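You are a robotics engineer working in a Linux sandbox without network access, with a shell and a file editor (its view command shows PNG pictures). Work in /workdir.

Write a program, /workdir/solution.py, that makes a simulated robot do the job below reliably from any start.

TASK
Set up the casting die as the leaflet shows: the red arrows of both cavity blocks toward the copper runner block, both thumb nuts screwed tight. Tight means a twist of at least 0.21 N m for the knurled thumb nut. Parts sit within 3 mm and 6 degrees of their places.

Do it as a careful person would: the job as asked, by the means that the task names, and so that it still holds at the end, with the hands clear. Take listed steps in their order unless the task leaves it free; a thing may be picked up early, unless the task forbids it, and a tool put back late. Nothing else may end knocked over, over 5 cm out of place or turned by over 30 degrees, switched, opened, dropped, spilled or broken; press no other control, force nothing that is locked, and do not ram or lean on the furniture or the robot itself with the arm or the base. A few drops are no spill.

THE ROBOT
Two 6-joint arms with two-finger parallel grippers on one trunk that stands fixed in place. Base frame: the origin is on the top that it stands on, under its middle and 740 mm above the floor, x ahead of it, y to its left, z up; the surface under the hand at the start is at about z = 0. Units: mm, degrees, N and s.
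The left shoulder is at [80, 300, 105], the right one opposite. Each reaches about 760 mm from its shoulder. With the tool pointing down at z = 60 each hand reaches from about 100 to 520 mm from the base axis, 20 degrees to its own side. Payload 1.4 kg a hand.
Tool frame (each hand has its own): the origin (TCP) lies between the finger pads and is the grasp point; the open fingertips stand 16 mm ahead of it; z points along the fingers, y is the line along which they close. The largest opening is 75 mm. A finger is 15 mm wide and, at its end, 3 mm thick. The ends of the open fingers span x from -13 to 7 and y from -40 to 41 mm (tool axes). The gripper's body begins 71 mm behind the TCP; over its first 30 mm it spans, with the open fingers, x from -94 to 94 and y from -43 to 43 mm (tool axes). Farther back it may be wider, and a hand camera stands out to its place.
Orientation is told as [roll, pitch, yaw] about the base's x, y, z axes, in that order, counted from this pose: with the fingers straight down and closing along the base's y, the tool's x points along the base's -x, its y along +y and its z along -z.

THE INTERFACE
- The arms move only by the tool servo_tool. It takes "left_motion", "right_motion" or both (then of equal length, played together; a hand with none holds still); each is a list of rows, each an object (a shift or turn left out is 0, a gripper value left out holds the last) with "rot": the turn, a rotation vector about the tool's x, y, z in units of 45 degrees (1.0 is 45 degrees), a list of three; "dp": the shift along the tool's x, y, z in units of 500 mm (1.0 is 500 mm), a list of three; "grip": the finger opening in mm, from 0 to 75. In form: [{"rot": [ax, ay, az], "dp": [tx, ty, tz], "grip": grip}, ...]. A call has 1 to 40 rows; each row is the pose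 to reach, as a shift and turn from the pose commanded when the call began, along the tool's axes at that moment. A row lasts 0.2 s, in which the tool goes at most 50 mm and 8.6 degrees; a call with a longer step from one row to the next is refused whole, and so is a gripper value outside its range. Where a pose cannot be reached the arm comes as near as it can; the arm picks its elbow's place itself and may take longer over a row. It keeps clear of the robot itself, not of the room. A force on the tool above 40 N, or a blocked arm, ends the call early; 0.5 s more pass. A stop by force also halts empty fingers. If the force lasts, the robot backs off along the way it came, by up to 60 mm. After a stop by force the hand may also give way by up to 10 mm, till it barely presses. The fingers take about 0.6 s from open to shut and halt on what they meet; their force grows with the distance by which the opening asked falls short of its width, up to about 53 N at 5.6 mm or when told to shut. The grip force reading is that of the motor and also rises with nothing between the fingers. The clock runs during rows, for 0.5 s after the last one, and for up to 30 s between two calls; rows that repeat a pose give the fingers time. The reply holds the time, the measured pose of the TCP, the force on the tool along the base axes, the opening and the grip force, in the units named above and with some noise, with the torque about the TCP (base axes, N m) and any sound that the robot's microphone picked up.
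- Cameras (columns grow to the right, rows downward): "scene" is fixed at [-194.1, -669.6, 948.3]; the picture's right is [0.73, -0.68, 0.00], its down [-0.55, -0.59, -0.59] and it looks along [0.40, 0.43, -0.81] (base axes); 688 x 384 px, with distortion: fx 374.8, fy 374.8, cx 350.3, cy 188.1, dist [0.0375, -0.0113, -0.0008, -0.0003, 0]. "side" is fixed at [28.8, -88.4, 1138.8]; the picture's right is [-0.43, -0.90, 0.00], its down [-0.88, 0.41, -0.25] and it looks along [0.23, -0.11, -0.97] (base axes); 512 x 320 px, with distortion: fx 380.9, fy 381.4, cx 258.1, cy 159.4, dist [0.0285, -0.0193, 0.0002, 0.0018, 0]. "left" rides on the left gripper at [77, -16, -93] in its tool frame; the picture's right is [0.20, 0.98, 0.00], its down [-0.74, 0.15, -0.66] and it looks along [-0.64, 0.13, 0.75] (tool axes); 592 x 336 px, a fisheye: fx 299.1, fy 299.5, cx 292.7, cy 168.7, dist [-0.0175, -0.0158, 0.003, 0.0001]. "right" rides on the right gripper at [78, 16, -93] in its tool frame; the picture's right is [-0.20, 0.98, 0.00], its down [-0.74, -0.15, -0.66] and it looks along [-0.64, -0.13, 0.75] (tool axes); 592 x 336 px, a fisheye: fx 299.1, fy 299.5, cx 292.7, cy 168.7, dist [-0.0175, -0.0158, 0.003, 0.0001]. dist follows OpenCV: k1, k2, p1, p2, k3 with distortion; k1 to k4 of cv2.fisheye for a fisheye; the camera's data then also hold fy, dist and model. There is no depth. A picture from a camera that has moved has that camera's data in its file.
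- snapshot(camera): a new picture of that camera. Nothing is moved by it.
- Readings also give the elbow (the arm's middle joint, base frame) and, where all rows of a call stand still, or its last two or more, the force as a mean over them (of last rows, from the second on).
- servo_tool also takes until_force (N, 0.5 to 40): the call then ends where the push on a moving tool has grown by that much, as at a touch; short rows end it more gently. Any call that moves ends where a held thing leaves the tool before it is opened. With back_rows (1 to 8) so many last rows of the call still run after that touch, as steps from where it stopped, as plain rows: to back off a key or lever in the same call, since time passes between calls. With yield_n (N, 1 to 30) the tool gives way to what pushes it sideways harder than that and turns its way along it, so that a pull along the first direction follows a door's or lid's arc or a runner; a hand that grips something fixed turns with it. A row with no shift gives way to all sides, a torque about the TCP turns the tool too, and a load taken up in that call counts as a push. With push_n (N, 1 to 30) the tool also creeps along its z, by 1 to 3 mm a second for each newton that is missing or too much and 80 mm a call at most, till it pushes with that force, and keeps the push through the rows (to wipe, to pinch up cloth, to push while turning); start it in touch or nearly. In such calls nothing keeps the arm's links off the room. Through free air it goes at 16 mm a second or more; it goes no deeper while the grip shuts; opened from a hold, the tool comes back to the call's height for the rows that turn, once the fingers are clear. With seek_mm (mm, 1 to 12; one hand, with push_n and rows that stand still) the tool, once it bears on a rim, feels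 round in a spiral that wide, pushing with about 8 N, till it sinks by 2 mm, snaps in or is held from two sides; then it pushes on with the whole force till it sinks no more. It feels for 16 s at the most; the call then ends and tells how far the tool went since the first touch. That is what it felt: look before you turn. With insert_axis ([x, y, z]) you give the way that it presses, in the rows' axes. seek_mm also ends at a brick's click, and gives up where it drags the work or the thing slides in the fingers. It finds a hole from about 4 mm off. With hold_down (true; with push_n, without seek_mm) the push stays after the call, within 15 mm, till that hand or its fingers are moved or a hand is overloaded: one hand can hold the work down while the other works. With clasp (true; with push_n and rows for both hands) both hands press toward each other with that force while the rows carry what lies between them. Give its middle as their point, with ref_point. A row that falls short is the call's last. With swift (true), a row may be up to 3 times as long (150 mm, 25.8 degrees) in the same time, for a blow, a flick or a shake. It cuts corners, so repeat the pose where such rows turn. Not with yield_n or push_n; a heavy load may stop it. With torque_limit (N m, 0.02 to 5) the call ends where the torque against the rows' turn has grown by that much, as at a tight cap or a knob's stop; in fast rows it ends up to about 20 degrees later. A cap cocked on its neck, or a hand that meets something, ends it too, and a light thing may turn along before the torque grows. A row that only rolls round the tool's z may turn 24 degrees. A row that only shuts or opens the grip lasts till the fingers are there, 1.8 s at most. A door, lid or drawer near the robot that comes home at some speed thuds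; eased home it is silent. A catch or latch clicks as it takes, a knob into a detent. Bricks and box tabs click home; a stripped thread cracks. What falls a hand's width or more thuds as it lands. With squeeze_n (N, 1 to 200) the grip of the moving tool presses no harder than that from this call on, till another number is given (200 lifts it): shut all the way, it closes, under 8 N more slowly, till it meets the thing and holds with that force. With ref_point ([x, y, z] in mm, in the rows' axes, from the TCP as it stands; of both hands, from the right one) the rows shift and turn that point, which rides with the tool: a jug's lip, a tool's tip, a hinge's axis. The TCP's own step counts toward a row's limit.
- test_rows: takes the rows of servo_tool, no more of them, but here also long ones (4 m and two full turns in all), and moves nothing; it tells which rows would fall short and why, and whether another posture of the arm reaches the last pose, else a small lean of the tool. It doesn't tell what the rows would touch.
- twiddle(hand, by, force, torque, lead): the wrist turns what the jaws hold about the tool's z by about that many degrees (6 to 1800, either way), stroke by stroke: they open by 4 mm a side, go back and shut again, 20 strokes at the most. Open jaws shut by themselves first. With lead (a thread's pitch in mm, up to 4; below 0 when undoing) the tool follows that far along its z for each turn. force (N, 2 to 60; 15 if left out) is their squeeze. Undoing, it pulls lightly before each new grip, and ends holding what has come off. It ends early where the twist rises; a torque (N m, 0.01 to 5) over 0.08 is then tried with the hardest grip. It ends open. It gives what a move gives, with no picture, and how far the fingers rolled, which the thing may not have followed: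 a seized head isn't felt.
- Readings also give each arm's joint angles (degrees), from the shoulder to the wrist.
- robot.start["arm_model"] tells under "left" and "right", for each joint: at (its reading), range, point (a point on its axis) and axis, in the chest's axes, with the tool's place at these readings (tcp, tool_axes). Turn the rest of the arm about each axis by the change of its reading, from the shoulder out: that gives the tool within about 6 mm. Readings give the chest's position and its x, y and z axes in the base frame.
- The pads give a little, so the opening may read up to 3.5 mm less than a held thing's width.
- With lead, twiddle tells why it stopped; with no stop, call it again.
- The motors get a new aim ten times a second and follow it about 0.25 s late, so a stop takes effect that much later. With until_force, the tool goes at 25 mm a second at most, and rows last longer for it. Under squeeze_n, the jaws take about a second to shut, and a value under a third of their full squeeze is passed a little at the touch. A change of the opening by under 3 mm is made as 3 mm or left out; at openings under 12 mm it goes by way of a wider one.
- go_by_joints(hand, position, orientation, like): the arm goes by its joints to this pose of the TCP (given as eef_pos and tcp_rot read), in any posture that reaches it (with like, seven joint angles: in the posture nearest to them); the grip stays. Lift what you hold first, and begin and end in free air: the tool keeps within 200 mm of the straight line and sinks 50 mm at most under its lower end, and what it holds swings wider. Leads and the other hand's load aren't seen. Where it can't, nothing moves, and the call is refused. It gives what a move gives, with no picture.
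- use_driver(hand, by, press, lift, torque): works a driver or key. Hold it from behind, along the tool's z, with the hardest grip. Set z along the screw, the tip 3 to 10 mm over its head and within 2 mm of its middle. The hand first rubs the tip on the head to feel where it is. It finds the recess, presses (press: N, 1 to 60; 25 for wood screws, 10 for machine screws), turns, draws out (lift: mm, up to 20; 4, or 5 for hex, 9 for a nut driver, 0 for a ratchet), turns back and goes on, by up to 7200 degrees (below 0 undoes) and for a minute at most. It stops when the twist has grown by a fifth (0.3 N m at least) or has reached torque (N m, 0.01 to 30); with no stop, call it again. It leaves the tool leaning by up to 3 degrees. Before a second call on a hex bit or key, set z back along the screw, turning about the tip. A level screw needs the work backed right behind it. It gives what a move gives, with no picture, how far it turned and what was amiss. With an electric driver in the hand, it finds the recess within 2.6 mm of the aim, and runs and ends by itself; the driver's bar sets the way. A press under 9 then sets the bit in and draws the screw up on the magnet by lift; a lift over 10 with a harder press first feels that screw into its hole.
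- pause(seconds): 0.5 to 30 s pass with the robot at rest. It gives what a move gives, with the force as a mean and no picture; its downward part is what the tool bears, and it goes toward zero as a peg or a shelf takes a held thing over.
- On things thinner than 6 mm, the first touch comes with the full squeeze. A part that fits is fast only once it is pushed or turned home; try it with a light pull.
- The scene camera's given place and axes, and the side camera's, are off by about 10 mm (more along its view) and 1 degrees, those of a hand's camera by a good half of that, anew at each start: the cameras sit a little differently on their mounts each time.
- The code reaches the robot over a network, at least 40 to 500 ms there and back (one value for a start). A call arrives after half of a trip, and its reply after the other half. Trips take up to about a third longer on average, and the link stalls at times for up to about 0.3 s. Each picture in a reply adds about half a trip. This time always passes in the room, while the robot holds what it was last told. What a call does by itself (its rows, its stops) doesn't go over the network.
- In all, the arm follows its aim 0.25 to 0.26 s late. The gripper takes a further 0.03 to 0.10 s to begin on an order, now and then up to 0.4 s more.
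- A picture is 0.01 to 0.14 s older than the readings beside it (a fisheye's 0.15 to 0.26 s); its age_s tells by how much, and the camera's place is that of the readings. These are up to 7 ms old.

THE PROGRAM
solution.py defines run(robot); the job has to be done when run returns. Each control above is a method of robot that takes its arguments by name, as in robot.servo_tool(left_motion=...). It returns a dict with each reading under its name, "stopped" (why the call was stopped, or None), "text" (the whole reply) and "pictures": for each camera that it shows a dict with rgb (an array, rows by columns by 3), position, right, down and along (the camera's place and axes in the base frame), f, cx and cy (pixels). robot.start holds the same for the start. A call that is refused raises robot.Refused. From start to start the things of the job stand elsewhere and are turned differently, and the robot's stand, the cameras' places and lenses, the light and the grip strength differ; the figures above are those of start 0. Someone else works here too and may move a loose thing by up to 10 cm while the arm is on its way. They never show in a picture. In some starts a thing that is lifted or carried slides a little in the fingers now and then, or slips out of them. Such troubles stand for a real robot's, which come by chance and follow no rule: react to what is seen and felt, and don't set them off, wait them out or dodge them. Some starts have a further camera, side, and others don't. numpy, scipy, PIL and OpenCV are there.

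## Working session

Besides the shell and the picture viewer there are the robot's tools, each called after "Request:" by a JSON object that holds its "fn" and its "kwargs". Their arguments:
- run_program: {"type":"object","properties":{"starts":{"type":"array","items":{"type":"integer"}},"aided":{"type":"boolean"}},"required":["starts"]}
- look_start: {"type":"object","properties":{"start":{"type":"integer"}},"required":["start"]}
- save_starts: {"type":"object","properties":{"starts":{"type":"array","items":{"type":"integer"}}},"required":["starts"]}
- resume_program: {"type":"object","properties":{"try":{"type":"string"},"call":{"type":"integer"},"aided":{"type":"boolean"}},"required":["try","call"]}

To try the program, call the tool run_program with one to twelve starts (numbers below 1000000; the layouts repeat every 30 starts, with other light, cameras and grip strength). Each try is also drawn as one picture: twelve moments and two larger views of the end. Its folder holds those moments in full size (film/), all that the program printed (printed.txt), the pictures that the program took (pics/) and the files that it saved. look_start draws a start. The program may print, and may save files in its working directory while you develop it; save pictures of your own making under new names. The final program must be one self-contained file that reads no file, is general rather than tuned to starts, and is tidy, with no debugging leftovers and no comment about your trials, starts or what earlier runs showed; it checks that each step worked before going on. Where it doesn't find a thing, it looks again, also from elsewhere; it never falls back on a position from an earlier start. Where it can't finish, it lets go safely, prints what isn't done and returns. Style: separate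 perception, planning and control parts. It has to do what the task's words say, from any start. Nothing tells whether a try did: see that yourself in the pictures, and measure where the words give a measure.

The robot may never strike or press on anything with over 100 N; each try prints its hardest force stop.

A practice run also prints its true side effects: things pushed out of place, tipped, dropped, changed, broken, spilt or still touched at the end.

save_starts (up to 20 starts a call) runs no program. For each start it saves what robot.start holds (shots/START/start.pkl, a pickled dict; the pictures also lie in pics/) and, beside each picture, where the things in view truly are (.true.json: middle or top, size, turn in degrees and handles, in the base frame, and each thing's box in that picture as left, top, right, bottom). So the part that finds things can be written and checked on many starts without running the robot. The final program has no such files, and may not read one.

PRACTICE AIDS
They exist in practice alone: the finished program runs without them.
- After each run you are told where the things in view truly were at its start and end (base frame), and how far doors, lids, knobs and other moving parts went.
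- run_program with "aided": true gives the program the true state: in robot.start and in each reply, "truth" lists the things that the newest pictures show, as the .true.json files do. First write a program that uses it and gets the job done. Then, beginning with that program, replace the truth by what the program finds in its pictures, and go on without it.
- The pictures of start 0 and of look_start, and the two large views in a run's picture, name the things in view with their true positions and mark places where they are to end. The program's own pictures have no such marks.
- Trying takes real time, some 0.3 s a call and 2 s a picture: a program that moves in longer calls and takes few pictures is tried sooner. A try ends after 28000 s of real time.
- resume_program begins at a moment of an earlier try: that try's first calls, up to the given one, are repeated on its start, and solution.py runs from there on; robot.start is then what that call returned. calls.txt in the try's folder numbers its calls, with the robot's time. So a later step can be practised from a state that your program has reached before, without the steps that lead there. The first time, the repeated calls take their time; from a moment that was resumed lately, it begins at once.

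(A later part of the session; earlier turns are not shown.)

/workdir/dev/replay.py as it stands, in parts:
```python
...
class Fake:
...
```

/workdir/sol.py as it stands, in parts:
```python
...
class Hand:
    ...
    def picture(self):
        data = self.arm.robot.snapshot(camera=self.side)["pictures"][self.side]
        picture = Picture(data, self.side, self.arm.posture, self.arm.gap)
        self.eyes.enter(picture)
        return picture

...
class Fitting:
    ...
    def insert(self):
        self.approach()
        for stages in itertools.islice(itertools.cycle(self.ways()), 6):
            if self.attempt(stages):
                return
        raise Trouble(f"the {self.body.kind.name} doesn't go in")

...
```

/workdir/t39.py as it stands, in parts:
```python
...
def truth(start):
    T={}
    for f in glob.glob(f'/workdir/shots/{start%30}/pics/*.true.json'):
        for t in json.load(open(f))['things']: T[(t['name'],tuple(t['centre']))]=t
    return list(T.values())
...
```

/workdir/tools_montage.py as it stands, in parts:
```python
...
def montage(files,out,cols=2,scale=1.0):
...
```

```bash
cd /workdir && cat src/34_world.py src/39_bench.py; sed -n '/^def mast_shape/,$p' src/22_shapes.py | head -80
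```

```text
# ======================================================================================
# Perception: the filter
# ======================================================================================

SIDES = ("left", "right")
FRICTION_LAG = np.array([0.35, 0.95, 1.0, 0.6, 0.65, 0.6])

# What keeps an arm's true pose from its readings: (mean, standard deviation) of six numbers each.
ARM_ERRORS = {
    "offset": (0, [1.7, 0.7, 0.7, 2.8, 2, 2.8]),
    "base": ([0, 0, -1, 0, -0.9, 0], [2, 2, 3, 0.4, 0.5, 0.7]),
    "mount": (0, [3.5, 3.5, 8, 0.4, 0.4, 0.4]),
    "backlash": ([-0.13, -0.02, 0, -0.03, -0.16, -0.25], [0.04, 0.02, 0.02, 0.04, 0.05, 0.08]),
    "sag": ([0, 0.8, 0.5, 4, 4, 4], [0.01, 0.5, 0.5, 2, 2, 2]),
    "play": (0, [0.06, 0.03, 0.03, 0.07, 0.09, 0.13]),
}
MODEL_DOUBT = np.diag(np.square([0.15, 0.15, 0.2, 0.2, 0.2, 0.1]))
ON_BENCH = np.array([10, 10, 0.1, 0.1, 0.1, 6])
ASLANT = np.array([10, 10, 6, 10, 10, 6])
SLID = np.array([4.0, 0.4, 4.0, 1.5, 10.0, 1.5])
IN_STAND = np.array([0.7, 0.7, 0.3, 1.2, 1.2, 0.1])


def opposite(side):
    return SIDES[side == "left"]


def doubt_about(kind, pose, deviation, axes=None):
    """The covariance of a pose that may shift along and turn about given axes through the thing's middle."""
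    frame = np.eye(4) if axes is None else axes.copy()
    frame[:3, 3] = apply(pose, kind.middle)
    spread = adjoint(inverse(pose) @ frame) * deviation
    return spread @ spread.T


class Body:
    """A thing whose pose is followed. It rests on the bench (no parent), on a body or in a hand (a side)."""

    def __init__(self, kind, slot):
        self.kind, self.slot = kind, slot
        self.parent, self.origin = None, np.eye(4)
        self.fitted = False
        self.arrow_votes = 0
        self.fallen = False      # whether it may lie in any way, once it is lost
        self.trust = 1.0         # grows when it was missed in vain; then less support will do


class World:
    """A Kalman filter over the errors of both arms and the poses of all bodies."""

    def __init__(self, chains, mounts):
        self.chains, self.mounts = chains, mounts
        self.mean, self.covariance = np.zeros(0), np.zeros((0, 0))
        self.errors = {side: {name: self.allot(*prior) for name, prior in ARM_ERRORS.items()} for side in SIDES}
        self.trunk = trunk_shape([chain.foot for chain in chains.values()])
        self.postures = {}
        self.bodies = []
        self.fingers = {side: Body(None, self.allot(0, 0.3)) for side in SIDES}
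        for side, fingers in self.fingers.items():
            fingers.parent = side

    def allot(self, mean, deviation):
        slot = slice(len(self.mean), len(self.mean) + 6)
        self.mean, self.covariance = np.pad(self.mean, (0, 6)), np.pad(self.covariance, (0, 6))
        self.reset(slot, mean, np.diag(np.ones(6) * np.square(deviation)))
        return slot

    def reset(self, slot, mean, covariance):
        self.mean[slot] = mean
        self.covariance[slot] = self.covariance[:, slot] = 0
        self.covariance[slot, slot] = covariance

    def add(self, kind, pose, parent=None, deviation=ON_BENCH):
        body = Body(kind, self.allot(0, 1))
        self.bodies.append(body)
        self.put(body, pose, parent, deviation)
        return body

    def put(self, body, pose, parent=None, deviation=ON_BENCH, axes=None):
        """Starts a body afresh at a pose in the base frame; `deviation` is along the base's axes or `axes`."""
        body.parent, body.origin = parent, inverse(self.frame(parent)[0]) @ pose
        self.reset(body.slot, 0, doubt_about(body.kind, pose, deviation, axes))

    @contextlib.contextmanager
    def supposing(self):
        """What is learnt in here is forgotten afterwards."""
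        kept = self.mean.copy(), self.covariance.copy(), dict(self.postures), list(self.bodies)
        yield
        self.mean, self.covariance, self.postures, self.bodies = kept

    def shake(self, body, deviation):
        """Allows that a body has moved a little."""
        self.covariance[body.slot, body.slot] += doubt_about(body.kind, self.pose(body), deviation)

    def flip(self, body):
        """Turns a body's frame half round about its z."""
        change = np.eye(len(self.mean))
        change[body.slot, body.slot] = adjoint(turn(z=180))
        body.origin = body.origin @ turn(z=180)
        self.mean, self.covariance = change @ self.mean, change @ self.covariance @ change.T

    def of_kind(self, kind):
        return [body for body in self.bodies if body.kind is kind]

    def missing(self, kinds):
        return [kind for kind in kinds if len(self.of_kind(kind)) < kind.count]

    def lose(self, body):
        """Stops following a body; its origin keeps where it was last."""
        self.put(body, self.pose(body))
        self.bodies.remove(body)

    def set_posture(self, side, joints, lag):
        """Tells where an arm is now. The play in its joints is partly kept over a short move."""
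        if side in self.postures:
            kept = np.exp(-np.abs(joints - self.postures[side][0]) / 1.5)
            slot, scale = self.errors[side]["play"], np.ones(len(self.mean))
            scale[slot] = kept
            self.mean *= scale
            self.covariance *= np.outer(scale, scale)
            self.covariance[slot, slot] += np.diag((1 - kept ** 2) * np.square(ARM_ERRORS["play"][1]))
        self.postures[side] = (np.array(joints), np.clip(lag / FRICTION_LAG, -1, 1))

    def true_forward(self, side, joints, lag=0.0):
        """The tool's true pose at these readings, and the twists of the joints."""
        return self.tool_at(side, joints, lag)[:2]

    def solve(self, side, target, seed=None, margin=3.0):
        """The readings at which the tool truly is at `target`, or None."""
        chain = self.chains[side]
        if seed is None:
            seed = chain.solve(target, margin=-12) if chain.radius(target[:3, 3]) < 720 else None
        return None if seed is None else chain.solve(target, seed, lambda joints: self.true_forward(side, joints), margin)

    def tool_at(self, side, joints, lag):
        chain, errors = self.chains[side], {name: self.mean[slot] for name, slot in self.errors[side].items()}
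        pose, twists = chain.forward(joints)
        x, y, _ = apply(pose, (-30, 0, -90))
        levers = -(twists[2] / RAD + twists[3] * y - twists[4] * x) / 1000
        pose, twists = chain.forward(joints + errors["offset"] + errors["backlash"] * lag + errors["sag"] * levers
                                     + errors["play"])
        base = shift(*chain.foot) @ from_twist(errors["base"]) @ shift(*-chain.foot)
        return base @ pose, adjoint(base) @ twists, levers

    def frame(self, owner):
        """The pose of the bench, a hand or a body, and its twists for a change of each number in the filter."""
        slopes = np.zeros((6, len(self.mean)))
        if owner is None:
            return np.eye(4), slopes
        if owner in SIDES:
            (joints, lag), slots = self.postures[owner], self.errors[owner]
            pose, twists, levers = self.tool_at(owner, joints, lag)
            slopes[:, slots["offset"]] = slopes[:, slots["play"]] = twists
            slopes[:, slots["backlash"]], slopes[:, slots["sag"]] = twists * lag, twists * levers
            slopes[:, slots["base"]] = adjoint(shift(*self.chains[owner].foot))
            return pose, slopes
        pose, slopes = self.frame(owner.parent)
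        return self.chained(pose @ owner.origin, slopes, owner.slot)

    def chained(self, pose, slopes, slot):
        moved = pose @ from_twist(self.mean[slot])
        pivot = pose.copy()
        pivot[:3, 3] = moved[:3, 3]
        slopes[:, slot] = adjoint(pivot)
        return moved, slopes

    def pose(self, owner):
        return self.frame(owner)[0]

    def middle(self, body):
        return apply(self.pose(body), body.kind.middle)

    def camera(self, side):
        pose, slopes = self.frame(side)
        return self.chained(pose @ self.mounts[side], slopes, self.errors[side]["mount"])

    def view(self, side, body):
        """A body's pose in a camera's frame, and its slopes in the body's own frame."""
        (camera, camera_slopes), (pose, slopes) = self.camera(side), self.frame(body)
        return inverse(camera) @ pose, adjoint(inverse(pose)) @ (slopes - camera_slopes)

    def leeway(self, side, body):
        """What may put a body well off where a camera expects it: it slid in the hand, or the joints played."""
        more = np.zeros_like(self.covariance)
        if body.parent == side and body.kind:
            more[body.slot, body.slot] = doubt_about(body.kind, self.pose(body), SLID, self.pose(side))
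        else:
            slot = self.errors[side]["play"]
            more[slot, slot] = np.diag(np.square(ARM_ERRORS["play"][1])) * 49
        return more

    def expect(self, side, body, leeway=0.0):
        """A body's pose in a camera's frame and its covariance, with a share of the leeway."""
        view, slopes = self.view(side, body)
        return view, slopes @ (self.covariance + leeway ** 2 * self.leeway(side, body)) @ slopes.T

    def expect_at(self, side, kind, pose, deviation):
        """Like `expect`, for a thing that is not followed yet."""
        camera, slopes = self.camera(side)
        slopes = adjoint(inverse(pose)) @ slopes
        return inverse(camera) @ pose, slopes @ self.covariance @ slopes.T + doubt_about(kind, pose, deviation)

    def make_room_for(self, side, body, match):
        """Allows as much of the leeway as a match needs; False if even all of it can't explain the match."""
        for share in (0, 0.3, 0.6, 1):
            view, covariance = self.expect(side, body, share)
            urge = match.pull + match.information @ to_twist(inverse(view) @ match.view)
            spread = match.information + match.information @ (covariance + MODEL_DOUBT) @ match.information
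            if urge @ np.linalg.solve(spread + 1e-3 * np.eye(6), urge) < (16 if share < 1 else 30):
                self.covariance += share ** 2 * self.leeway(side, body)
                return True
        return False

    def absorb(self, side, body, match):
        """Takes a match in, as an iterated Kalman step, unless it is too surprising."""
        if not self.make_room_for(side, body, match):
            return False
        before = self.mean.copy()
        for _ in range(3):
            view, slopes = self.view(side, body)
            shared = self.covariance @ slopes.T
            gain = shared @ np.linalg.inv(np.eye(6) + match.information @ slopes @ shared)
            misfit = to_twist(inverse(match.view) @ view) + slopes @ (before - self.mean)
            self.mean = before + gain @ (match.pull - match.information @ misfit)
        self.covariance -= gain @ match.information @ shared.T
        self.covariance = (self.covariance + self.covariance.T) / 2
        return True

    def loosen(self, factor):
        """Forgets some of what was learnt, so that new pictures count for more."""
        self.covariance *= factor
class Bench:
    """A map of where the bench's wood shows, and of where something stands that is not followed."""

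    CELL = 10.0

    def __init__(self):
        self.xs, self.ys = np.arange(-250, 850, self.CELL), np.arange(-1100, 1100, self.CELL)
        self.cells = np.stack(np.meshgrid(self.xs, self.ys, [0.0], indexing="ij"), axis=-1)[:, :, 0]
        self.wood = np.zeros(self.cells.shape[:2], bool)
        self.other, self.top = np.zeros_like(self.wood), np.zeros_like(self.wood)
        self.heights = np.zeros(self.wood.shape)
        self.ahead, self.right, self.left = 450.0, -420.0, 420.0

    def forget(self):
        self.wood[:] = self.other[:] = False

    def take(self, picture, eyes):
        camera = inverse(eyes.world.camera(picture.side)[0])
        covered = cv2.dilate((picture.blind | eyes.covered(picture, eyes.world.bodies)).astype(np.uint8), np.ones((3, 3))) > 0
        wood = cv2.medianBlur(picture.colours(picture.grey)["wood"].astype(np.uint8), 5) > 0
        points = apply(camera, self.cells)
        pixels = picture.project(points)
        seen = (np.linalg.norm(points, axis=2) < 620) & ~picture.lookup(covered, pixels)
        self.wood |= seen & picture.lookup(wood, pixels)
        self.other |= seen & ~picture.lookup(wood, pixels)
        self.top = cv2.morphologyEx(self.wood.astype(np.uint8), cv2.MORPH_OPEN, np.ones((3, 3))) > 0
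        if self.top.any():
            x, y, _ = self.cells[self.top].T
            self.ahead = max(np.percentile(x, 99.5), 450)
            self.right, self.left = min(np.percentile(y, 0.3), -420), max(np.percentile(y, 99.7), 420)

    def find_clutter(self, world):
        """Gives what is neither wood nor followed a height; the wider it is, the higher it may be.

        Its front may lean back, but its sides are taken to be upright.
        """
        clutter = self.other & ~self.wood
        for foot, reach in [(chain.foot, (60, 125)) for chain in world.chains.values()] + [(np.zeros(3), (70, 70))]:
            clutter &= np.any(np.abs(self.cells - foot)[..., :2] > reach, axis=2)
        clutter[self.xs < 100] = False
        clutter = cv2.morphologyEx(clutter.astype(np.uint8), cv2.MORPH_OPEN, np.ones((2, 2)))
        clutter = cv2.morphologyEx(clutter, cv2.MORPH_CLOSE, np.ones((4, 4))) * (clutter | ~self.top)
        depth = cv2.distanceTransform(clutter, cv2.DIST_L2, 3) * self.CELL
        depth = np.where(self.cells[..., 0] > 400, cv2.dilate(depth, np.ones((1, 25))), depth)
        self.heights = np.where(clutter, np.minimum(10 + 2.2 * depth, 330), 0)

    def index(self, points):
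        return tuple(np.round((points[..., axis] - values[0]) / self.CELL).astype(int).clip(0, len(values) - 1)
                     for axis, values in enumerate((self.xs, self.ys)))

    def room(self, points):
        """How far points are from the walls behind and beside the bench, and from unknown things on it."""
        heights = self.heights[self.index(points)]
        over = np.where(heights > 0, points[:, 2] - heights, np.inf)
        return min(over.min(), self.ahead - points[:, 0].max() + 10, points[:, 1].min() - self.right + 10,
                   self.left - points[:, 1].max() + 10)

    def bare(self, radius):
        """The places round which the wood shows for so far."""
        wood = cv2.morphologyEx(self.wood.astype(np.uint8), cv2.MORPH_CLOSE, np.ones((2, 2)))
        return self.cells[cv2.distanceTransform(wood, cv2.DIST_L2, 3) * self.CELL > radius]
def mast_shape():
    shape = Shape()
    shape.drum(60, 0, 60)
    shape.drum(42, 60, 115)
    shape.solid([(*(30 * heading(angle) + (x, 0)), z) for angle in range(0, 360, 45) for x, z in ((0, 115), (-120, 600))])
    return shape


def trunk_shape(feet):
    """The robot's mast and the feet of its arms."""
    shape = mast_shape()
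    for x, y, _ in feet:
        shape.box(x - 36, x + 36, y - 100, y + 100, 0, 6)
        shape.drum(36, 0, 120, x, y)
    return shape
```

```bash
cd /workdir && export OMP_NUM_THREADS=1 && head -4 runs/043_start94/trace.txt; cat dev/replay.py t61.py t24.py; cat src/36_finder.py; cat src/24_kinds.py
```

```text
  78 READ 3 False []
  98 READ 10 False [('pouring cone', '[62.5 207.9 14.1]', 42)]
  123 READ 3 False [('pouring cone', '[64.9 211.3 16.6]', 61)]
265 TAKE copper runner block right pitch 20 tilt 0  cost 8.2 3.7 seat [186.8 175.2 -0.1]
import sys,os,glob,pickle,cv2,numpy as np
sys.path.insert(0,'/workdir')
from tools_montage import montage
G={'__name__':'solx'}
import types;M=types.ModuleType('solx');sys.modules['solx']=M;G=M.__dict__
exec(compile(open('/workdir/sol.py').read()+'\n'+open('/workdir/dev/rec.py').read(),'sol','exec'),G)
from solx import *
Body.trust=1.0
class End(BaseException): pass
class Fake:
    class Refused(Exception): pass
    def __init__(s,run):
        s.dir=glob.glob(f'/workdir/runs/{run}*')[0];s.start,s.log=pickle.load(open(s.dir+'/log.pkl','rb'));s.i=0;s.stop=10**9
        s.first=int(open(s.dir+'/printed.txt').read().split('calls ')[-1].split()[0])-len(s.log)
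    def __getattr__(s,name):
        def g(**kw):
            if name=='test_rows' and (s.i>=len(s.log) or s.log[s.i][0]!=name): return {'text':'every row is in reach'}
            while name!='test_rows' and s.i<len(s.log) and s.log[s.i][0]=='test_rows': s.i+=1
            if s.i>=min(s.stop-s.first,len(s.log)): raise End()
            n,k,o=s.log[s.i];s.i+=1;assert n==name,(s.i,n,name)
            o=dict(o);o['pictures']={k:{**p,'rgb':cv2.imdecode(p['rgb'],1)} for k,p in o['pictures'].items()};return o
        return g
def at(run,ck):
    r=Fake(run);G['_R'][0]=r;job=G['restore'](f'{r.dir}/ck_{ck}.pkl');r.i=r.base-r.first;return r,job
def shots(run):
    """(world state before the look, picture, bodies) saved by dbg"""
    d=glob.glob(f'/workdir/runs/{run}*')[0];return sorted(glob.glob(d+'/ck_look*.pkl'),key=lambda f:int(f.split('look')[-1][:-4]))
def shot(run,n):
    r=Fake(run);G['_R'][0]=r;W,side,posture,gap,bodies=G['restore'](f'{r.dir}/ck_look{n}.pkl')
    p=r.log[n-1-r.first][2]['pictures'][side];p=Picture({**p,'rgb':cv2.imdecode(p['rgb'],1)},side,posture,gap);E=Eyes(W);E.enter(p)
    return W,E,p,bodies
def show(p,items,scale=4,crop=True,pad=25):
    im=cv2.resize(p.rgb[...,::-1].astype(np.uint8),None,fx=scale,fy=scale,interpolation=cv2.INTER_CUBIC);U=[]
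    for shape,view,col,*bl in items:
        px=Edges(p,shape,view,bl[0] if bl else ()).pixels;U.append(px)
        for u in px: cv2.circle(im,tuple(np.round(((u+.5)*scale-.5)*16).astype(int).tolist()),16,col,-1,cv2.LINE_AA,4)
    if crop and len(U[0]):
        lo=((U[0].min(0)-pad).clip(0)*scale).astype(int);hi=((U[0].max(0)+pad)*scale).astype(int);im=im[lo[1]:hi[1],lo[0]:hi[0]]
    return im
def rectify(p,view,z,xr,yr,s=10):
    g=np.stack(np.meshgrid(np.arange(-xr,xr,1/s)+.5/s,np.arange(yr,-yr,-1/s)-.5/s,[z]),-1)[:,:,0]
    im=p.sample(p.rgb,p.project(apply(view,g)),cv2.INTER_CUBIC).clip(0,255).astype(np.uint8)[...,::-1].copy()
    for x in range(-xr//5*5,xr,5):
        for y in range(-yr//5*5,yr,5): cv2.circle(im,(int((x+xr)*s),int((yr-y)*s)),1+(x%10==0 and y%10==0)+(x==0 or y==0),(0,255,0),-1)
    return im
from t52 import *
import time
from multiprocessing import Pool
def chi(W,s):
    e=W.errors[s];return round(sum(((W.mean[e[n]]-ARM_ERRORS[n][0])**2/np.square(ARM_ERRORS[n][1])).sum() for n in ('offset','base','mount')))
def f(run):
    t=time.process_time();s=int(run.split('start')[1]);job,pics=survey_pics(run);W=job.world
    return f"{run} {len(pics)} {gauge(W,s)[1].round(1)} chi {chi(W,'left')} {chi(W,'right')} {[k.name for k in W.missing(LANDMARKS+LOOSE+(PILLAR,))]} {time.process_time()-t:.0f}s"
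if __name__=='__main__':
    runs=sys.argv[1:] or [d.split('/')[1] for d in sorted(glob.glob('runs/03[456]_start*')+glob.glob('runs/042_*'))]
    for o in Pool(2).imap(f,runs): print(o,flush=True)
from dev.replay import *
ims=[]
for arg in sys.argv[1:]:
    run,n=arg.split(':')[:2];W,E,p,bodies=shot(run,int(n));b=bodies[0];m=E.match(p,b);v,c=W.expect(p.side,b);bl=E.blockers(p,v,b.kind,b)
    print(arg,b.kind.name,m and (round(m.support,2),round(m.seen,2),m.count,to_twist(inverse(v)@m.view),W.make_room_for(p.side,b,m)),np.sqrt(np.diag(c)))
    im=show(p,[(b.kind.shape,v,(0,0,255),bl)]+([(b.kind.shape,m.view,(0,255,0),bl)] if m else []),scale=1 if ':f' in arg else 5,crop=':f' not in arg)
    if ':r' in arg: im=show(p,[(b.kind.shape,v,(0,0,255),bl)],scale=5) if 0 else im
    s=min(1,520/max(im.shape[:2]));ims.append(cv2.resize(im,None,fx=s,fy=s,interpolation=cv2.INTER_AREA))
H=max(len(x) for x in ims);ims=[np.pad(x,((0,H-len(x)),(0,520-x.shape[1]),(0,0))) for x in ims]
montage(ims,'v/f.png',min(3,len(ims)),1)
# ======================================================================================
# Perception: finding things that are not followed yet
# ======================================================================================


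@dataclass
class Sighting:
    kind: Kind
    rest: tuple
    pose: np.ndarray
    score: float
    picture: Picture
    match: Match
    deviation: np.ndarray

    @property
    def middle(self):
        return apply(self.pose, self.kind.middle)

    def resembles(self, other):
        return self.rest == other.rest and length(self.middle - other.middle) < 5 and self.pose[:3, 2] @ other.pose[:3, 2] > 0.9


def on_level(camera, rays, z):
    """Where rays given in the camera's frame meet a level plane."""
    rays = rays @ camera[:3, :3].T
    return camera[:2, 3] + rays[..., :2] * ((z - camera[2, 3]) / np.minimum(rays[..., 2], -0.05))[..., None]


def patches(mask, least=25):
    """The outlines of a mask's connected patches."""
    mask = cv2.morphologyEx(mask.astype(np.uint8), cv2.MORPH_CLOSE, np.ones((3, 3)))
    contours, _ = cv2.findContours(cv2.morphologyEx(mask, cv2.MORPH_OPEN, np.ones((2, 2))),
                                   cv2.RETR_EXTERNAL, cv2.CHAIN_APPROX_NONE)
    return [contour for contour in contours if cv2.contourArea(contour) >= least]


def shadow_of(kind, pose, eye, level):
    """The outline that a thing throws on a level plane as seen from `eye`."""
    corners = apply(pose, kind.shape.corners[kind.shape.corners[:, 2] <= kind.size[2] + 0.1])
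    points = eye[:2] + (corners[:, :2] - eye[:2]) * ((level - eye[2]) / (corners[:, 2:] - eye[2]))
    return cv2.convexHull(points.astype(np.float32))[:, 0]


def colour_fit(picture, kind, view, twists, mask):
    """For each twist of a big thing, how well its top lies on its colour and the bench round it beside that."""
    half = np.array(kind.size) / 2
    grid = np.array(list(itertools.product(np.linspace(-1, 1, 7), (-1, 1), (0,))))
    ends = np.array([(-1, 0, 0), (1, 0, 0)])
    inside = np.vstack([grid, ends]) * (half - 7) + (0, 0, kind.size[2])
    points = np.vstack([inside, np.vstack([grid, ends]) * (half + 8 + kind.size[2])])
    moved = points + twists[:, None, :3] + np.cross(twists[:, None, 3:] * RAD, points)
    verdicts = np.where(picture.blind, 0, np.where(mask, 1, -1)).astype(np.int8)
    verdicts = picture.lookup(verdicts, picture.project(apply(view, moved)))
    return verdicts[:, :len(inside)].mean(axis=1) - np.maximum(verdicts[:, len(inside):], 0).mean(axis=1)


def place_outline(picture, camera, colours, patch, kind, rest, floor, widest):
    """Slides and turns a thing's outline over a patch of its colour: the best pose and its score, or None.

    The patch may be up to `widest` times as large as the outline.
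    """
    eye, level = camera[:3, 3], apply(kind.resting(rest, 0, 0, 0, floor), kind.middle)[2]
    border = on_level(camera, picture.rays(patch[:, 0]), level)
    middle = (border.min(axis=0) + border.max(axis=0)) / 2
    area = cv2.contourArea(shadow_of(kind, kind.resting(rest, *middle, 0, floor), eye, level))
    share = cv2.contourArea(border.astype(np.float32)) / area
    if length(middle - eye[:2]) > 2.2 * (eye[2] - level) or not 0.3 < share < widest:
        return None

    cell = area ** 0.5 / 18
    reach = int((length(kind.size) * 0.5 + kind.size[2] * 0.6) / cell) + 4
    low, high = border.min(axis=0) - reach * cell, border.max(axis=0) + reach * cell
    grid = np.stack(np.meshgrid(*(np.arange(a, b, cell) for a, b in zip(low, high)), [level]), axis=-1)[:, :, 0]
    pixels = picture.project(apply(inverse(camera), grid))
    filled = cv2.drawContours(colours[kind.colour].astype(np.uint8), [patch], 0, 1, -1) > 0
    inside = picture.sample(np.select([filled, colours["wood"], picture.blind], [1, -1, 0], -0.2).astype(np.float32), pixels)
    outside = picture.sample(np.select([filled, colours["wood"], picture.blind], [-1, 1, 0], 0.5).astype(np.float32), pixels)

    yaws = np.arange(0, 360 if kind.round else 180, 4 if kind in LANDMARKS else 12)
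    if kind.round and rest[0] % 180 == 0:
        yaws = yaws[:1]
    best = (0.0, None)
    for yaw in yaws:
        outline = (shadow_of(kind, kind.resting(rest, *middle, yaw, floor), eye, level) - middle) / cell + reach
        core = cv2.fillConvexPoly(np.zeros((2 * reach + 1,) * 2, np.float32), (outline * 16 + 0.5).astype(np.int32), 1, shift=4)
        ring = cv2.dilate(core, np.ones((7, 7))) - core
        scores = (cv2.matchTemplate(inside, core / core.sum(), cv2.TM_CCORR)
                  + cv2.matchTemplate(outside, ring / max(ring.sum(), 1), cv2.TM_CCORR)) / 2
        _, score, _, place = cv2.minMaxLoc(scores)
        if score > best[0]:
            best = (score, kind.resting(rest, *(low + (np.array(place) + reach) * cell), yaw, floor))
    return best if best[0] > 0.4 else None
STANDING = (0, 0)


@dataclass(eq=False)
class Kind:
    """A sort of thing on the bench. Its frame is at the middle of its foot, x along the die."""
    name: str
    shape: Shape
    count: int
    colour: str
    size: tuple
    period: float                # the turn about z after which it looks the same; 0 if it is round
    weight: float = 0.0
    grip_height: float = 0.0     # where the pads take it, above its foot
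    bite: float = 0.0            # how far the fingertips reach past that point
    closings: tuple = (0,)       # the turns of the hand in which it can be taken; 0 closes along its y
    rests: tuple = (STANDING,)   # the tilts about y and x in which it may lie, the usual ones first
    usual: int = 1               # how many of them need no fall
    tipping: float = 14.0        # let go at up to this tilt, it drops onto its foot
    reversible: bool = False     # whether it looks the same upside down
    least_support: float = 0.4   # the share of its edges that a picture has to bear out

    @property
    def round(self):
        return self.period == 0

    @property
    def middle(self):
        return np.array([0, 0, self.size[2] / 2])

    @property
    def sides(self):
        """The rests in which it lies on a side."""
        return [rest for rest in self.rests if 90 in np.abs(rest)]

    @cached_property
    def spins(self):
        """The turns after which it looks the same."""
        flips = [np.eye(4)] + [shift(z=self.size[2]) @ turn(y=180)] * self.reversible
        return np.array([flip @ turn(z=angle) for flip in flips for angle in np.arange(0, 360, self.period or 15)])

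    def on_floor(self, pose, floor=0.0):
        """A pose raised or lowered till the thing touches the floor."""
        return shift(z=floor - apply(pose, self.shape.corners)[:, 2].min()) @ pose

    def resting(self, rest, x, y, yaw, floor=0.0):
        """Its pose when it lies in one of its rests (tilts about y and x), its middle over x, y."""
        return self.on_floor(flat(x, y, yaw) @ turn(y=rest[0]) @ turn(x=rest[1]) @ shift(*-self.middle), floor)

    def lookalikes(self, rest, pose):
        """The poses in a rest that have the outline of this one."""
        if self.round or self.reversible or rest[0] == 180 or not any(rest):
            return [pose]
        middle = apply(pose, self.middle)
        return [pose, shift(*middle) @ turn(z=180) @ shift(*-middle) @ pose]


BLOCK_RESTS = ((0, 0), (0, 90), (90, 0), (180, 0))

BOLSTER = Kind("bolster", bolster_shape(), 1, "grey", (270, 90, 22), 180)
STAND = Kind("pin stand", stand_shape(), 1, "brown", (220, 52, 22), 180)
PLATE = Kind("clamp plate", plate_shape(), 1, "blue", (264, 52, 12), 180, 5.0, 7.5, 4.5,
             rests=BLOCK_RESTS[:1], reversible=True)
COPPER = Kind("copper runner block", copper_shape(), 1, "copper", (28, 50, 38), 180, 5.0, 29, 9, (0, 90), BLOCK_RESTS)
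CAVITY = Kind("cavity block", cavity_shape(), 2, "pale", (69.8, 49.4, 20), 360, 5.2, 14.5, 5, (0, 180),
              BLOCK_RESTS + ((0, -90), (-90, 0)))
CORE = Kind("slot core", core_shape(), 2, "brass", (37.4, 15.4, 19), 180, 0.9, 14, 4, (0, 90), BLOCK_RESTS)
COVER = Kind("cover block", cover_shape(), 2, "dark", (69.1, 49.8, 12), 180, 2.6, 7.5, 4,
             rests=BLOCK_RESTS[:3], reversible=True)
PILLAR = Kind("guide pillar", turned_shape([(4, 0, 2, 5), (5, 2, 60, 5), (5, 60, 62, 4)]), 2, "pale",
              (10, 10, 62), 0, 0.4, 52, 8, rests=((90, 0),), tipping=0, reversible=True, least_support=0.33)
BUSH = Kind("sprue bush", turned_shape([(7, 0, 11.5, 7), (13.7, 11.5, 24, 13.7)], 9.7), 1, "brass",
            (27.4, 27.4, 24), 0, 0.5, 18.5, 3.5, rests=((0, 0), (90, 0), (60, 0), (180, 0)), usual=3, tipping=9)
CONE = Kind("pouring cone", turned_shape([(8.3, 0, 12, 8.3), (20.7, 20.7, 36, 20.7)], 17.2), 1, "pale",
            (41.4, 41.4, 36), 0, 0.5, 29, 7, rests=((0, 0), (90, 0), (59, 0), (180, 0)), usual=3, tipping=7)
WASHER = Kind("thick washer", turned_shape([(9.9, 0, 11.7, 9.9)], 4.5, 4.5), 2, "pale", (19.8, 19.8, 11.7), 0, 0.2, 7.5, 4,
              rests=((0, 0), (90, 0)), reversible=True, least_support=0.37)
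NUT = Kind("thumb nut", turned_shape([(7.5, 0, 5, 7.5), (14.7, 5, 14, 14.7)], 4.4, 4.4), 2, "brass",
           (29, 29, 14), 0, 0.5, 9, 5.5, rests=((0, 0), (90, 0), (180, 0)))

LANDMARKS = (BOLSTER, PLATE, STAND)
LOOSE = (COPPER, CAVITY, CORE, COVER, BUSH, CONE, WASHER, NUT)
```

```bash
cd /workdir && export OMP_NUM_THREADS=1 && cat t52.py; cat > t67.py <<'E'
from dev.replay import *
run=sys.argv[1];r=Fake(run);ims=[]
a,b=map(int,sys.argv[2:4])
for i in range(a-1,b):
    name,kw,o=r.log[i-r.first]
    if name=='snapshot':
        im=cv2.imdecode(list(o['pictures'].values())[0]['rgb'],1)[...,::-1].copy();cv2.putText(im,str(i+1),(5,25),0,.8,(0,255,0),2);ims.append(im)
montage(ims,'v/f.png',min(3,len(ims)),1)
E
python3 t67.py 043_start94 64 78; grep -i "cone\|plate" runs/043_start94/*.txt | grep -v trace | head
```

```text
from t39 import *
def survey_pics(run):
    r=Fake(run);job=Job(r);pics=[];f=Hand.picture
    def g(s): p=f(s);pics.append(p);return p
    Hand.picture=g
    try: job.scout.survey()
    except (End,AssertionError) as e: print('cut',repr(e))
    Hand.picture=f;return job,pics
def gauge(W,s):
    T=truth(s);A=[];B=[]
    for b in W.bodies:
        m=apply(W.pose(b),b.kind.middle);c=[t for t in T if NAME.get(t['name']) is b.kind]
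        if c: t=min(c,key=lambda t:length(m-t['centre']));A.append(m);B.append(t['centre'])
    A=np.array(A);B=np.array(B);D=np.vstack([np.column_stack([np.ones(len(A)),0*A[:,0],-A[:,1]]),np.column_stack([0*A[:,0],np.ones(len(A)),A[:,0]])]);y=np.concatenate([(B-A)[:,0],(B-A)[:,1]]);w=np.ones(len(y))
    for _ in range(5): x=np.linalg.lstsq(D*w[:,None],y*w,rcond=None)[0];res=y-D@x;w=1/np.sqrt(1+(res/3)**2)
    return x*(1,1,57.3),np.sort(np.hypot(*res.reshape(2,-1)))[[len(A)//2,-2,-1]]
if __name__=='__main__':
  for run in sys.argv[1:]:
    s=int(run.split('start')[1]);job,pics=survey_pics(run);W=job.world;E=job.scout.eyes;print(run,len(pics),gauge(W,s))
    for side in SIDES: print(side,*[W.mean[W.errors[side][k]] for k in ('offset','base','mount','sag')])
    M=[]
    for p in pics:
        E.enter(p);M.append([(b,m) for b in W.bodies for m in [E.match(p,b)] if m and m.support>b.kind.least_support])
    n=len(W.mean);prior=W.mean.copy();P=np.zeros((n,n))
    for side in SIDES:
        for k,(mu,sd) in ARM_ERRORS.items(): sl=W.errors[side][k];prior[sl]=mu;P[sl,sl]=np.diag(np.ones(6)*np.square(sd))
        sl=W.fingers[side].slot;prior[sl]=0;P[sl,sl]=np.eye(6)*.09
    for b in W.bodies: prior[b.slot]=0;P[b.slot,b.slot]=doubt_about(b.kind,W.pose(b),IN_STAND if b.kind is PILLAR else ON_BENCH*(9,9,1,1,1,9))
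    for it in range(4):
        H=np.linalg.inv(P+1e-9*np.eye(n));g=H@(prior-W.mean);cost=(prior-W.mean)@g
        for p,ms in zip(pics,M):
            W.postures[p.side]=(p.posture[0],np.clip(p.posture[1]/FRICTION_LAG,-1,1));pl=W.errors[p.side]['play'];W.mean[pl]=0
            h=np.zeros((n,n));q=np.zeros(n);c=0
            for b,m in ms:
                v,J=W.view(p.side,b);e=to_twist(inverse(m.view)@v);h+=J.T@m.information@J;q+=J.T@(m.pull-m.information@e);c+=e@m.information@e-2*e@m.pull
            K=np.linalg.inv(h[pl,pl]+np.diag(1/np.square(ARM_ERRORS['play'][1])));c-=q[pl]@K@q[pl];q=q-h[:,pl]@K@q[pl];h=h-h[:,pl]@K@h[pl];h[pl]=0;h[:,pl]=0;q[pl]=0;H+=h;g+=q;cost+=c
        for side in SIDES:
            ms=W.errors[side]['mount']
        W.mean+=np.linalg.solve(H,g);print(it,round(cost),gauge(W,s))
    for side in SIDES: print(side,*[W.mean[W.errors[side][k]] for k in ('offset','base','mount','sag')])
    C=np.linalg.inv(H);sl=W.of_kind(BOLSTER)[0].slot;print(np.sqrt(np.diag(C)[sl]))
runs/043_start94/printed.txt:Trouble: the pouring cone isn't where it was
runs/043_start94/printed.txt:Trouble: the pouring cone isn't where it was
runs/043_start94/printed.txt:Trouble: the pouring cone isn't where it was
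runs/043_start94/printed.txt:Not done: pouring cone not in place, thick washer not in place, thick washer not in place, thumb nut not in place, thumb nut not in place, thumb nut not tight, thumb nut not tight
```

View /workdir/v/f.png

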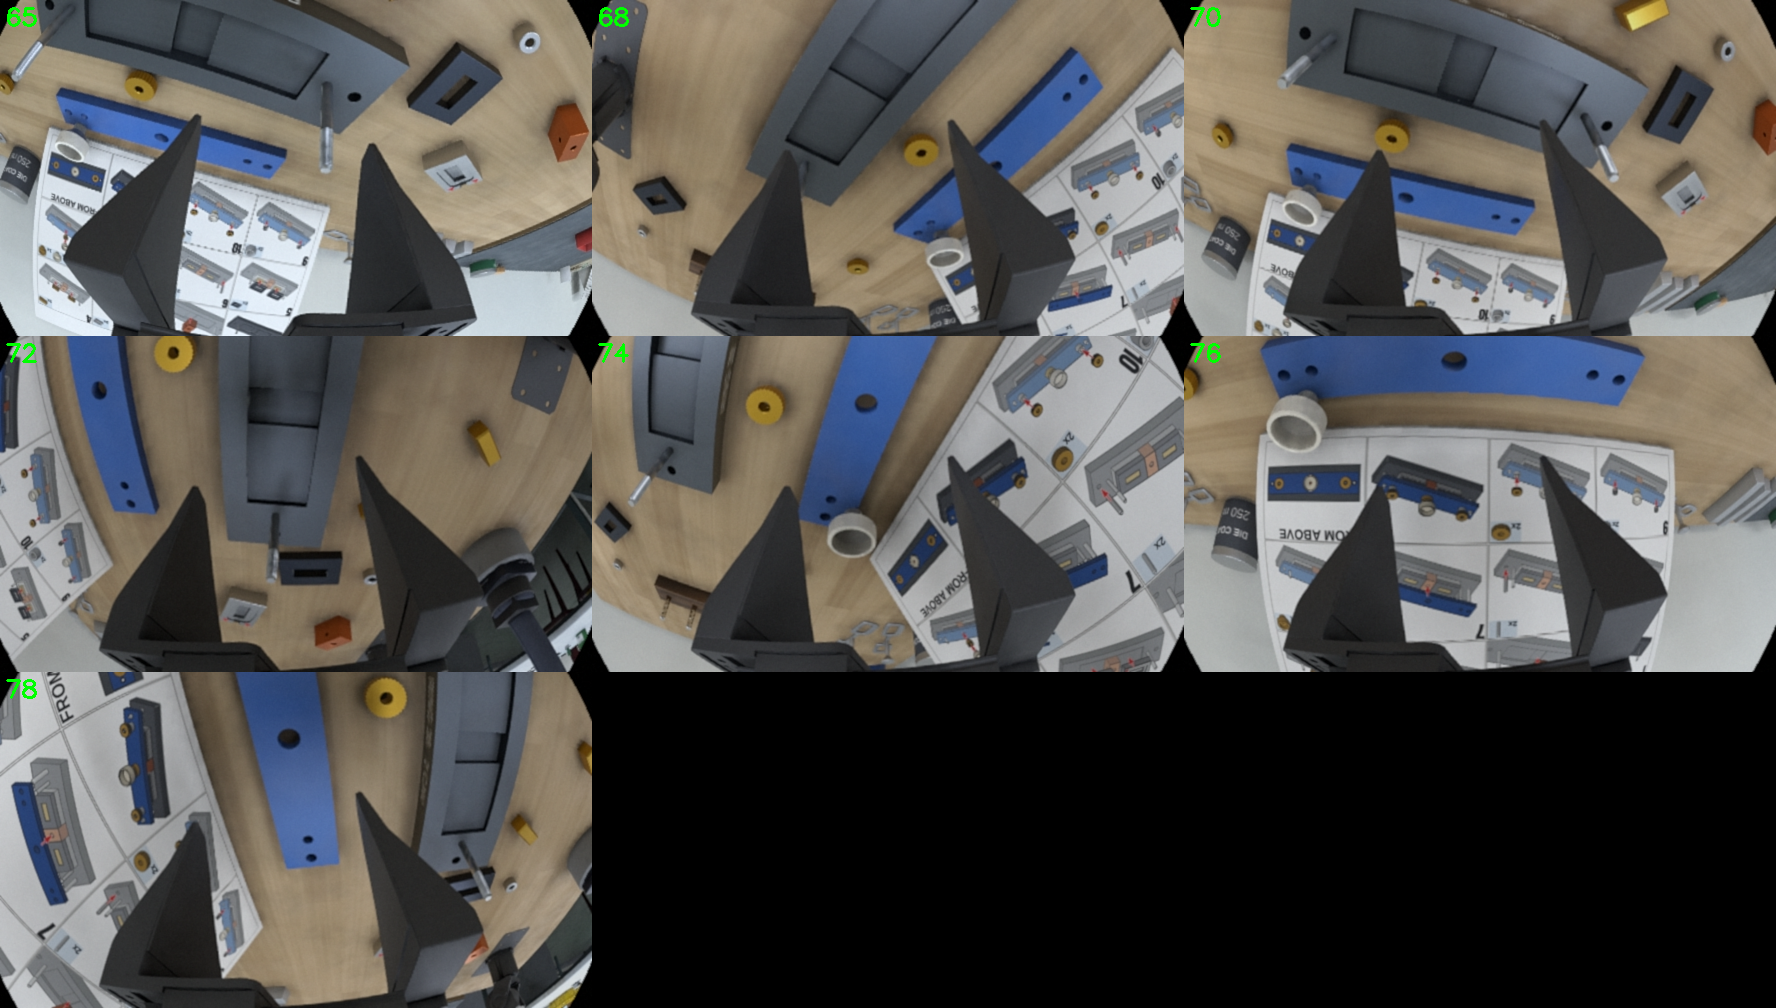

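```bash
cd /workdir && export OMP_NUM_THREADS=1 && cat src/30_picture.py | sed -n 1,97p; cat t39.py
```

```text
# ======================================================================================
# Perception: pictures
# ======================================================================================


def camera_pose(data):
    return from_axes(data["position"], [data["right"], data["down"], data["along"]])


class Picture:
    """A picture of a hand's fisheye camera, with the arm's posture when it was taken."""

    def __init__(self, data, side, posture, gap):
        self.side, self.posture, self.gap = side, posture, gap
        self.focal, self.centre = np.array([data["f"], data["fy"]]), np.array([data["cx"], data["cy"]])
        self.lens = data["dist"]
        self.rgb = data["rgb"].astype(np.float32)
        self.height, self.width = self.rgb.shape[:2]
        self.light = (self.rgb / 255) ** 2.2
        self.tone = cv2.GaussianBlur(np.sqrt(self.rgb + 10) * 20, (0, 0), 0.6)
        self.rim = np.ones((self.height, self.width), np.uint8)
        cv2.circle(self.rim, tuple(self.centre.astype(int).tolist()), 298, 0, -1)
        self.rim[:3] = self.rim[-3:] = self.rim[:, :3] = self.rim[:, -3:] = 1
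        self.blind = self.rim > 0
        self.shown = {}

    def bend(self, angle):
        square = np.minimum(angle * angle, 2.2)
        return 1 + square * (self.lens[0] + square * (self.lens[1] + square * (self.lens[2] + square * self.lens[3])))

    def project(self, points):
        aside = np.hypot(points[..., 0], points[..., 1]) + 1e-9
        angle = np.arctan2(aside, points[..., 2])
        return points[..., :2] * (angle * self.bend(angle) / aside)[..., None] * self.focal + self.centre

    def rays(self, pixels):
        offsets = (np.asarray(pixels, float) - self.centre) / self.focal
        angle = bent = np.linalg.norm(offsets, axis=-1) + 1e-9
        for _ in range(6):
            angle = bent / self.bend(angle)
        return np.concatenate([offsets * (np.sin(angle) / bent)[..., None], np.cos(angle)[..., None]], axis=-1)

    def sample(self, image, pixels, method=cv2.INTER_LINEAR):
        return cv2.remap(image, pixels.astype(np.float32), None, method, borderMode=cv2.BORDER_REPLICATE)

    def lookup(self, image, pixels):
        columns, rows = np.moveaxis(np.round(pixels).astype(int), -1, 0)
        return image[rows.clip(0, self.height - 1), columns.clip(0, self.width - 1)]

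    def shows(self, pixels):
        return ~self.lookup(self.blind, pixels)

    def silhouette(self, shape, view):
        """The pixels that a shape covers."""
        mask = np.zeros_like(self.rim)
        for corners in shape.pieces:
            points = apply(view, corners)
            rays = points[:, :2] / np.maximum(points[:, 2:], 5)
            outline = points[ConvexHull(rays).vertices]
            shares = np.linspace(0, 1, 8, endpoint=False)[None, :, None]
            outline = outline[:, None] * (1 - shares) + np.roll(outline, -1, axis=0)[:, None] * shares
            cv2.fillPoly(mask, [np.round(self.project(outline.reshape(-1, 3)) * 8).astype(np.int32)], 1, shift=3)
        return mask

    def colours(self, grey):
        """Masks of the colours, told against the bench's wood; `grey` marks pixels known to be grey."""
        red, green, blue = np.moveaxis(np.log(cv2.GaussianBlur(self.rgb, (0, 0), 0.8) + 6), -1, 0)
        warmth, tint = red - blue, green - (red + blue) / 2
        neutral = np.median(warmth[grey])
        wood = ~self.blind & (np.abs(warmth - neutral - 0.35) < 0.17) & (green > 4.3)
        if wood.sum() < 500:
            wood = ~self.blind
        warmth, tint, light = (channel - np.median(channel[wood]) for channel in (warmth, tint, green))
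        cool, warm = warmth < -0.15, warmth > 0.22
        grey = cool & (warmth > -0.8)
        masks = {
            "wood": ~cool & ~warm & (np.abs(tint) < 0.04) & (light > -0.9) & (light < 0.45),
            "blue": warmth < -0.8,
            "grey": grey,
            "pale": grey & (light > -0.55),
            "dark": (cool | (light < -1.0)) & ~warm & (light < -0.3) & (warmth > -0.95),
            "brown": ~cool & (tint < -0.04) & (light < -0.3) & (warmth < 0.45),
            "copper": warm & (tint < 0.1 * warmth),
            "brass": warm & (tint > 0.1 * warmth),
            "red": (tint < -0.12) & (warmth > 0),
        }
        glint = (self.rgb[..., 0] > 225) & (light > 0.3)
        for metal in ("brass", "copper"):
            masks[metal] = grown_into(masks[metal], glint | (~cool & (tint > 0.04) & (metal == "brass")))
        return {name: mask & ~self.blind for name, mask in masks.items()}


def grown_into(mask, more):
    """The mask with those patches of `more` that touch it."""
    _, labels = cv2.connectedComponents(cv2.dilate((mask | more).astype(np.uint8), np.ones((3, 3))))
    return np.isin(labels, np.unique(labels[mask])) & (cv2.morphologyEx(
        (mask | more).astype(np.uint8), cv2.MORPH_CLOSE, np.ones((3, 3))) > 0)
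from dev.replay import *
import json
NAME={'copper runner block':COPPER,'cavity block':CAVITY,'slot core':CORE,'cover block':COVER,'thick washer':WASHER,'guide pillar':PILLAR,'clamp plate':PLATE,'sprue bush':BUSH,'pouring cone':CONE,'knurled thumb nut':NUT,'pin stand':STAND}
def truth(start):
    T={}
    for f in glob.glob(f'/workdir/shots/{start%30}/pics/*.true.json'):
        for t in json.load(open(f))['things']: T[(t['name'],tuple(t['centre']))]=t
    return list(T.values())
def report(W,start,errs=True):
    T=truth(start)
    for side in SIDES if errs else ():
        for k in ('offset','base','mount'): s=W.errors[side][k];print(side,k,W.mean[s],np.sqrt(np.diag(W.covariance))[s])
    for b in W.bodies:
        m=apply(W.pose(b),b.kind.middle);c=[t['centre'] for t in T if NAME.get(t['name']) is b.kind or b.kind.name in t['name']]
        d=min((m-x for x in c),key=length,default=None)
        print(' ',b.kind.name,m,round(yaw_of(W.pose(b))),round(tilt_of(W.pose(b))),'F' if b.fitted else d)
    print('missing',[k.name for k in W.missing(LANDMARKS+LOOSE+(PILLAR,))])
if __name__=='__main__':
    run=sys.argv[1]
    for ck in sys.argv[2:]:
        r,job=at(run,ck);job=job[0] if isinstance(job,tuple) else job;report(job.world,int(run.split('start')[1]))
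```

```bash
cd /workdir && export OMP_NUM_THREADS=1 && cat > t68.py <<'E'
from dev.replay import *
ims=[]
for arg in sys.argv[1:]:
    run,ns=arg.split(':');r=Fake(run)
    for n in ns.split(','):
        o=r.log[int(n)-1-r.first][2];rgb=cv2.imdecode(list(o['pictures'].values())[0]['rgb'],1).astype(np.float32)
        red,g,b=np.moveaxis(np.log(cv2.GaussianBlur(rgb,(0,0),0.8)+6),-1,0);w=red-b;w-=np.median(w[290:320,150:200])
        ims.append(cv2.applyColorMap(np.clip((w+0.2)/0.6*255,0,255).astype(np.uint8),cv2.COLORMAP_TURBO))
montage(ims,'v/f.png',3,1)
E
python3 t68.py 043_start94:65,74,76; python3 - <<'E'
import sys;sys.path.insert(0,'/workdir')
from t39 import *
for s in (4,6,25,29):
    for t in truth(s):
        if t['name'] in('pouring cone','clamp plate'): print(s,t['name'],t['centre'],t.get('size'),t.get('turn',t.get('yaw')))
E
```

```text
4 clamp plate [436.0, -173.0, 6.0] [264.0, 52.0, 12.0] -88.0
4 pouring cone [464.0, -279.0, 30.0] [42.0, 42.0, 36.0] -109.0
6 clamp plate [428.0, 95.0, 6.0] [264.0, 52.0, 12.0] -107.0
6 pouring cone [404.0, -26.0, 30.0] [42.0, 42.0, 36.0] -164.0
25 clamp plate [395.0, 253.0, 6.0] [264.0, 52.0, 12.0] 86.0
25 pouring cone [416.0, 205.0, 30.0] [42.0, 42.0, 36.0] -75.0
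29 clamp plate [403.0, 190.0, 6.0] [264.0, 52.0, 12.0] 84.0
29 pouring cone [408.0, 128.0, 30.0] [42.0, 42.0, 36.0] 145.0
```

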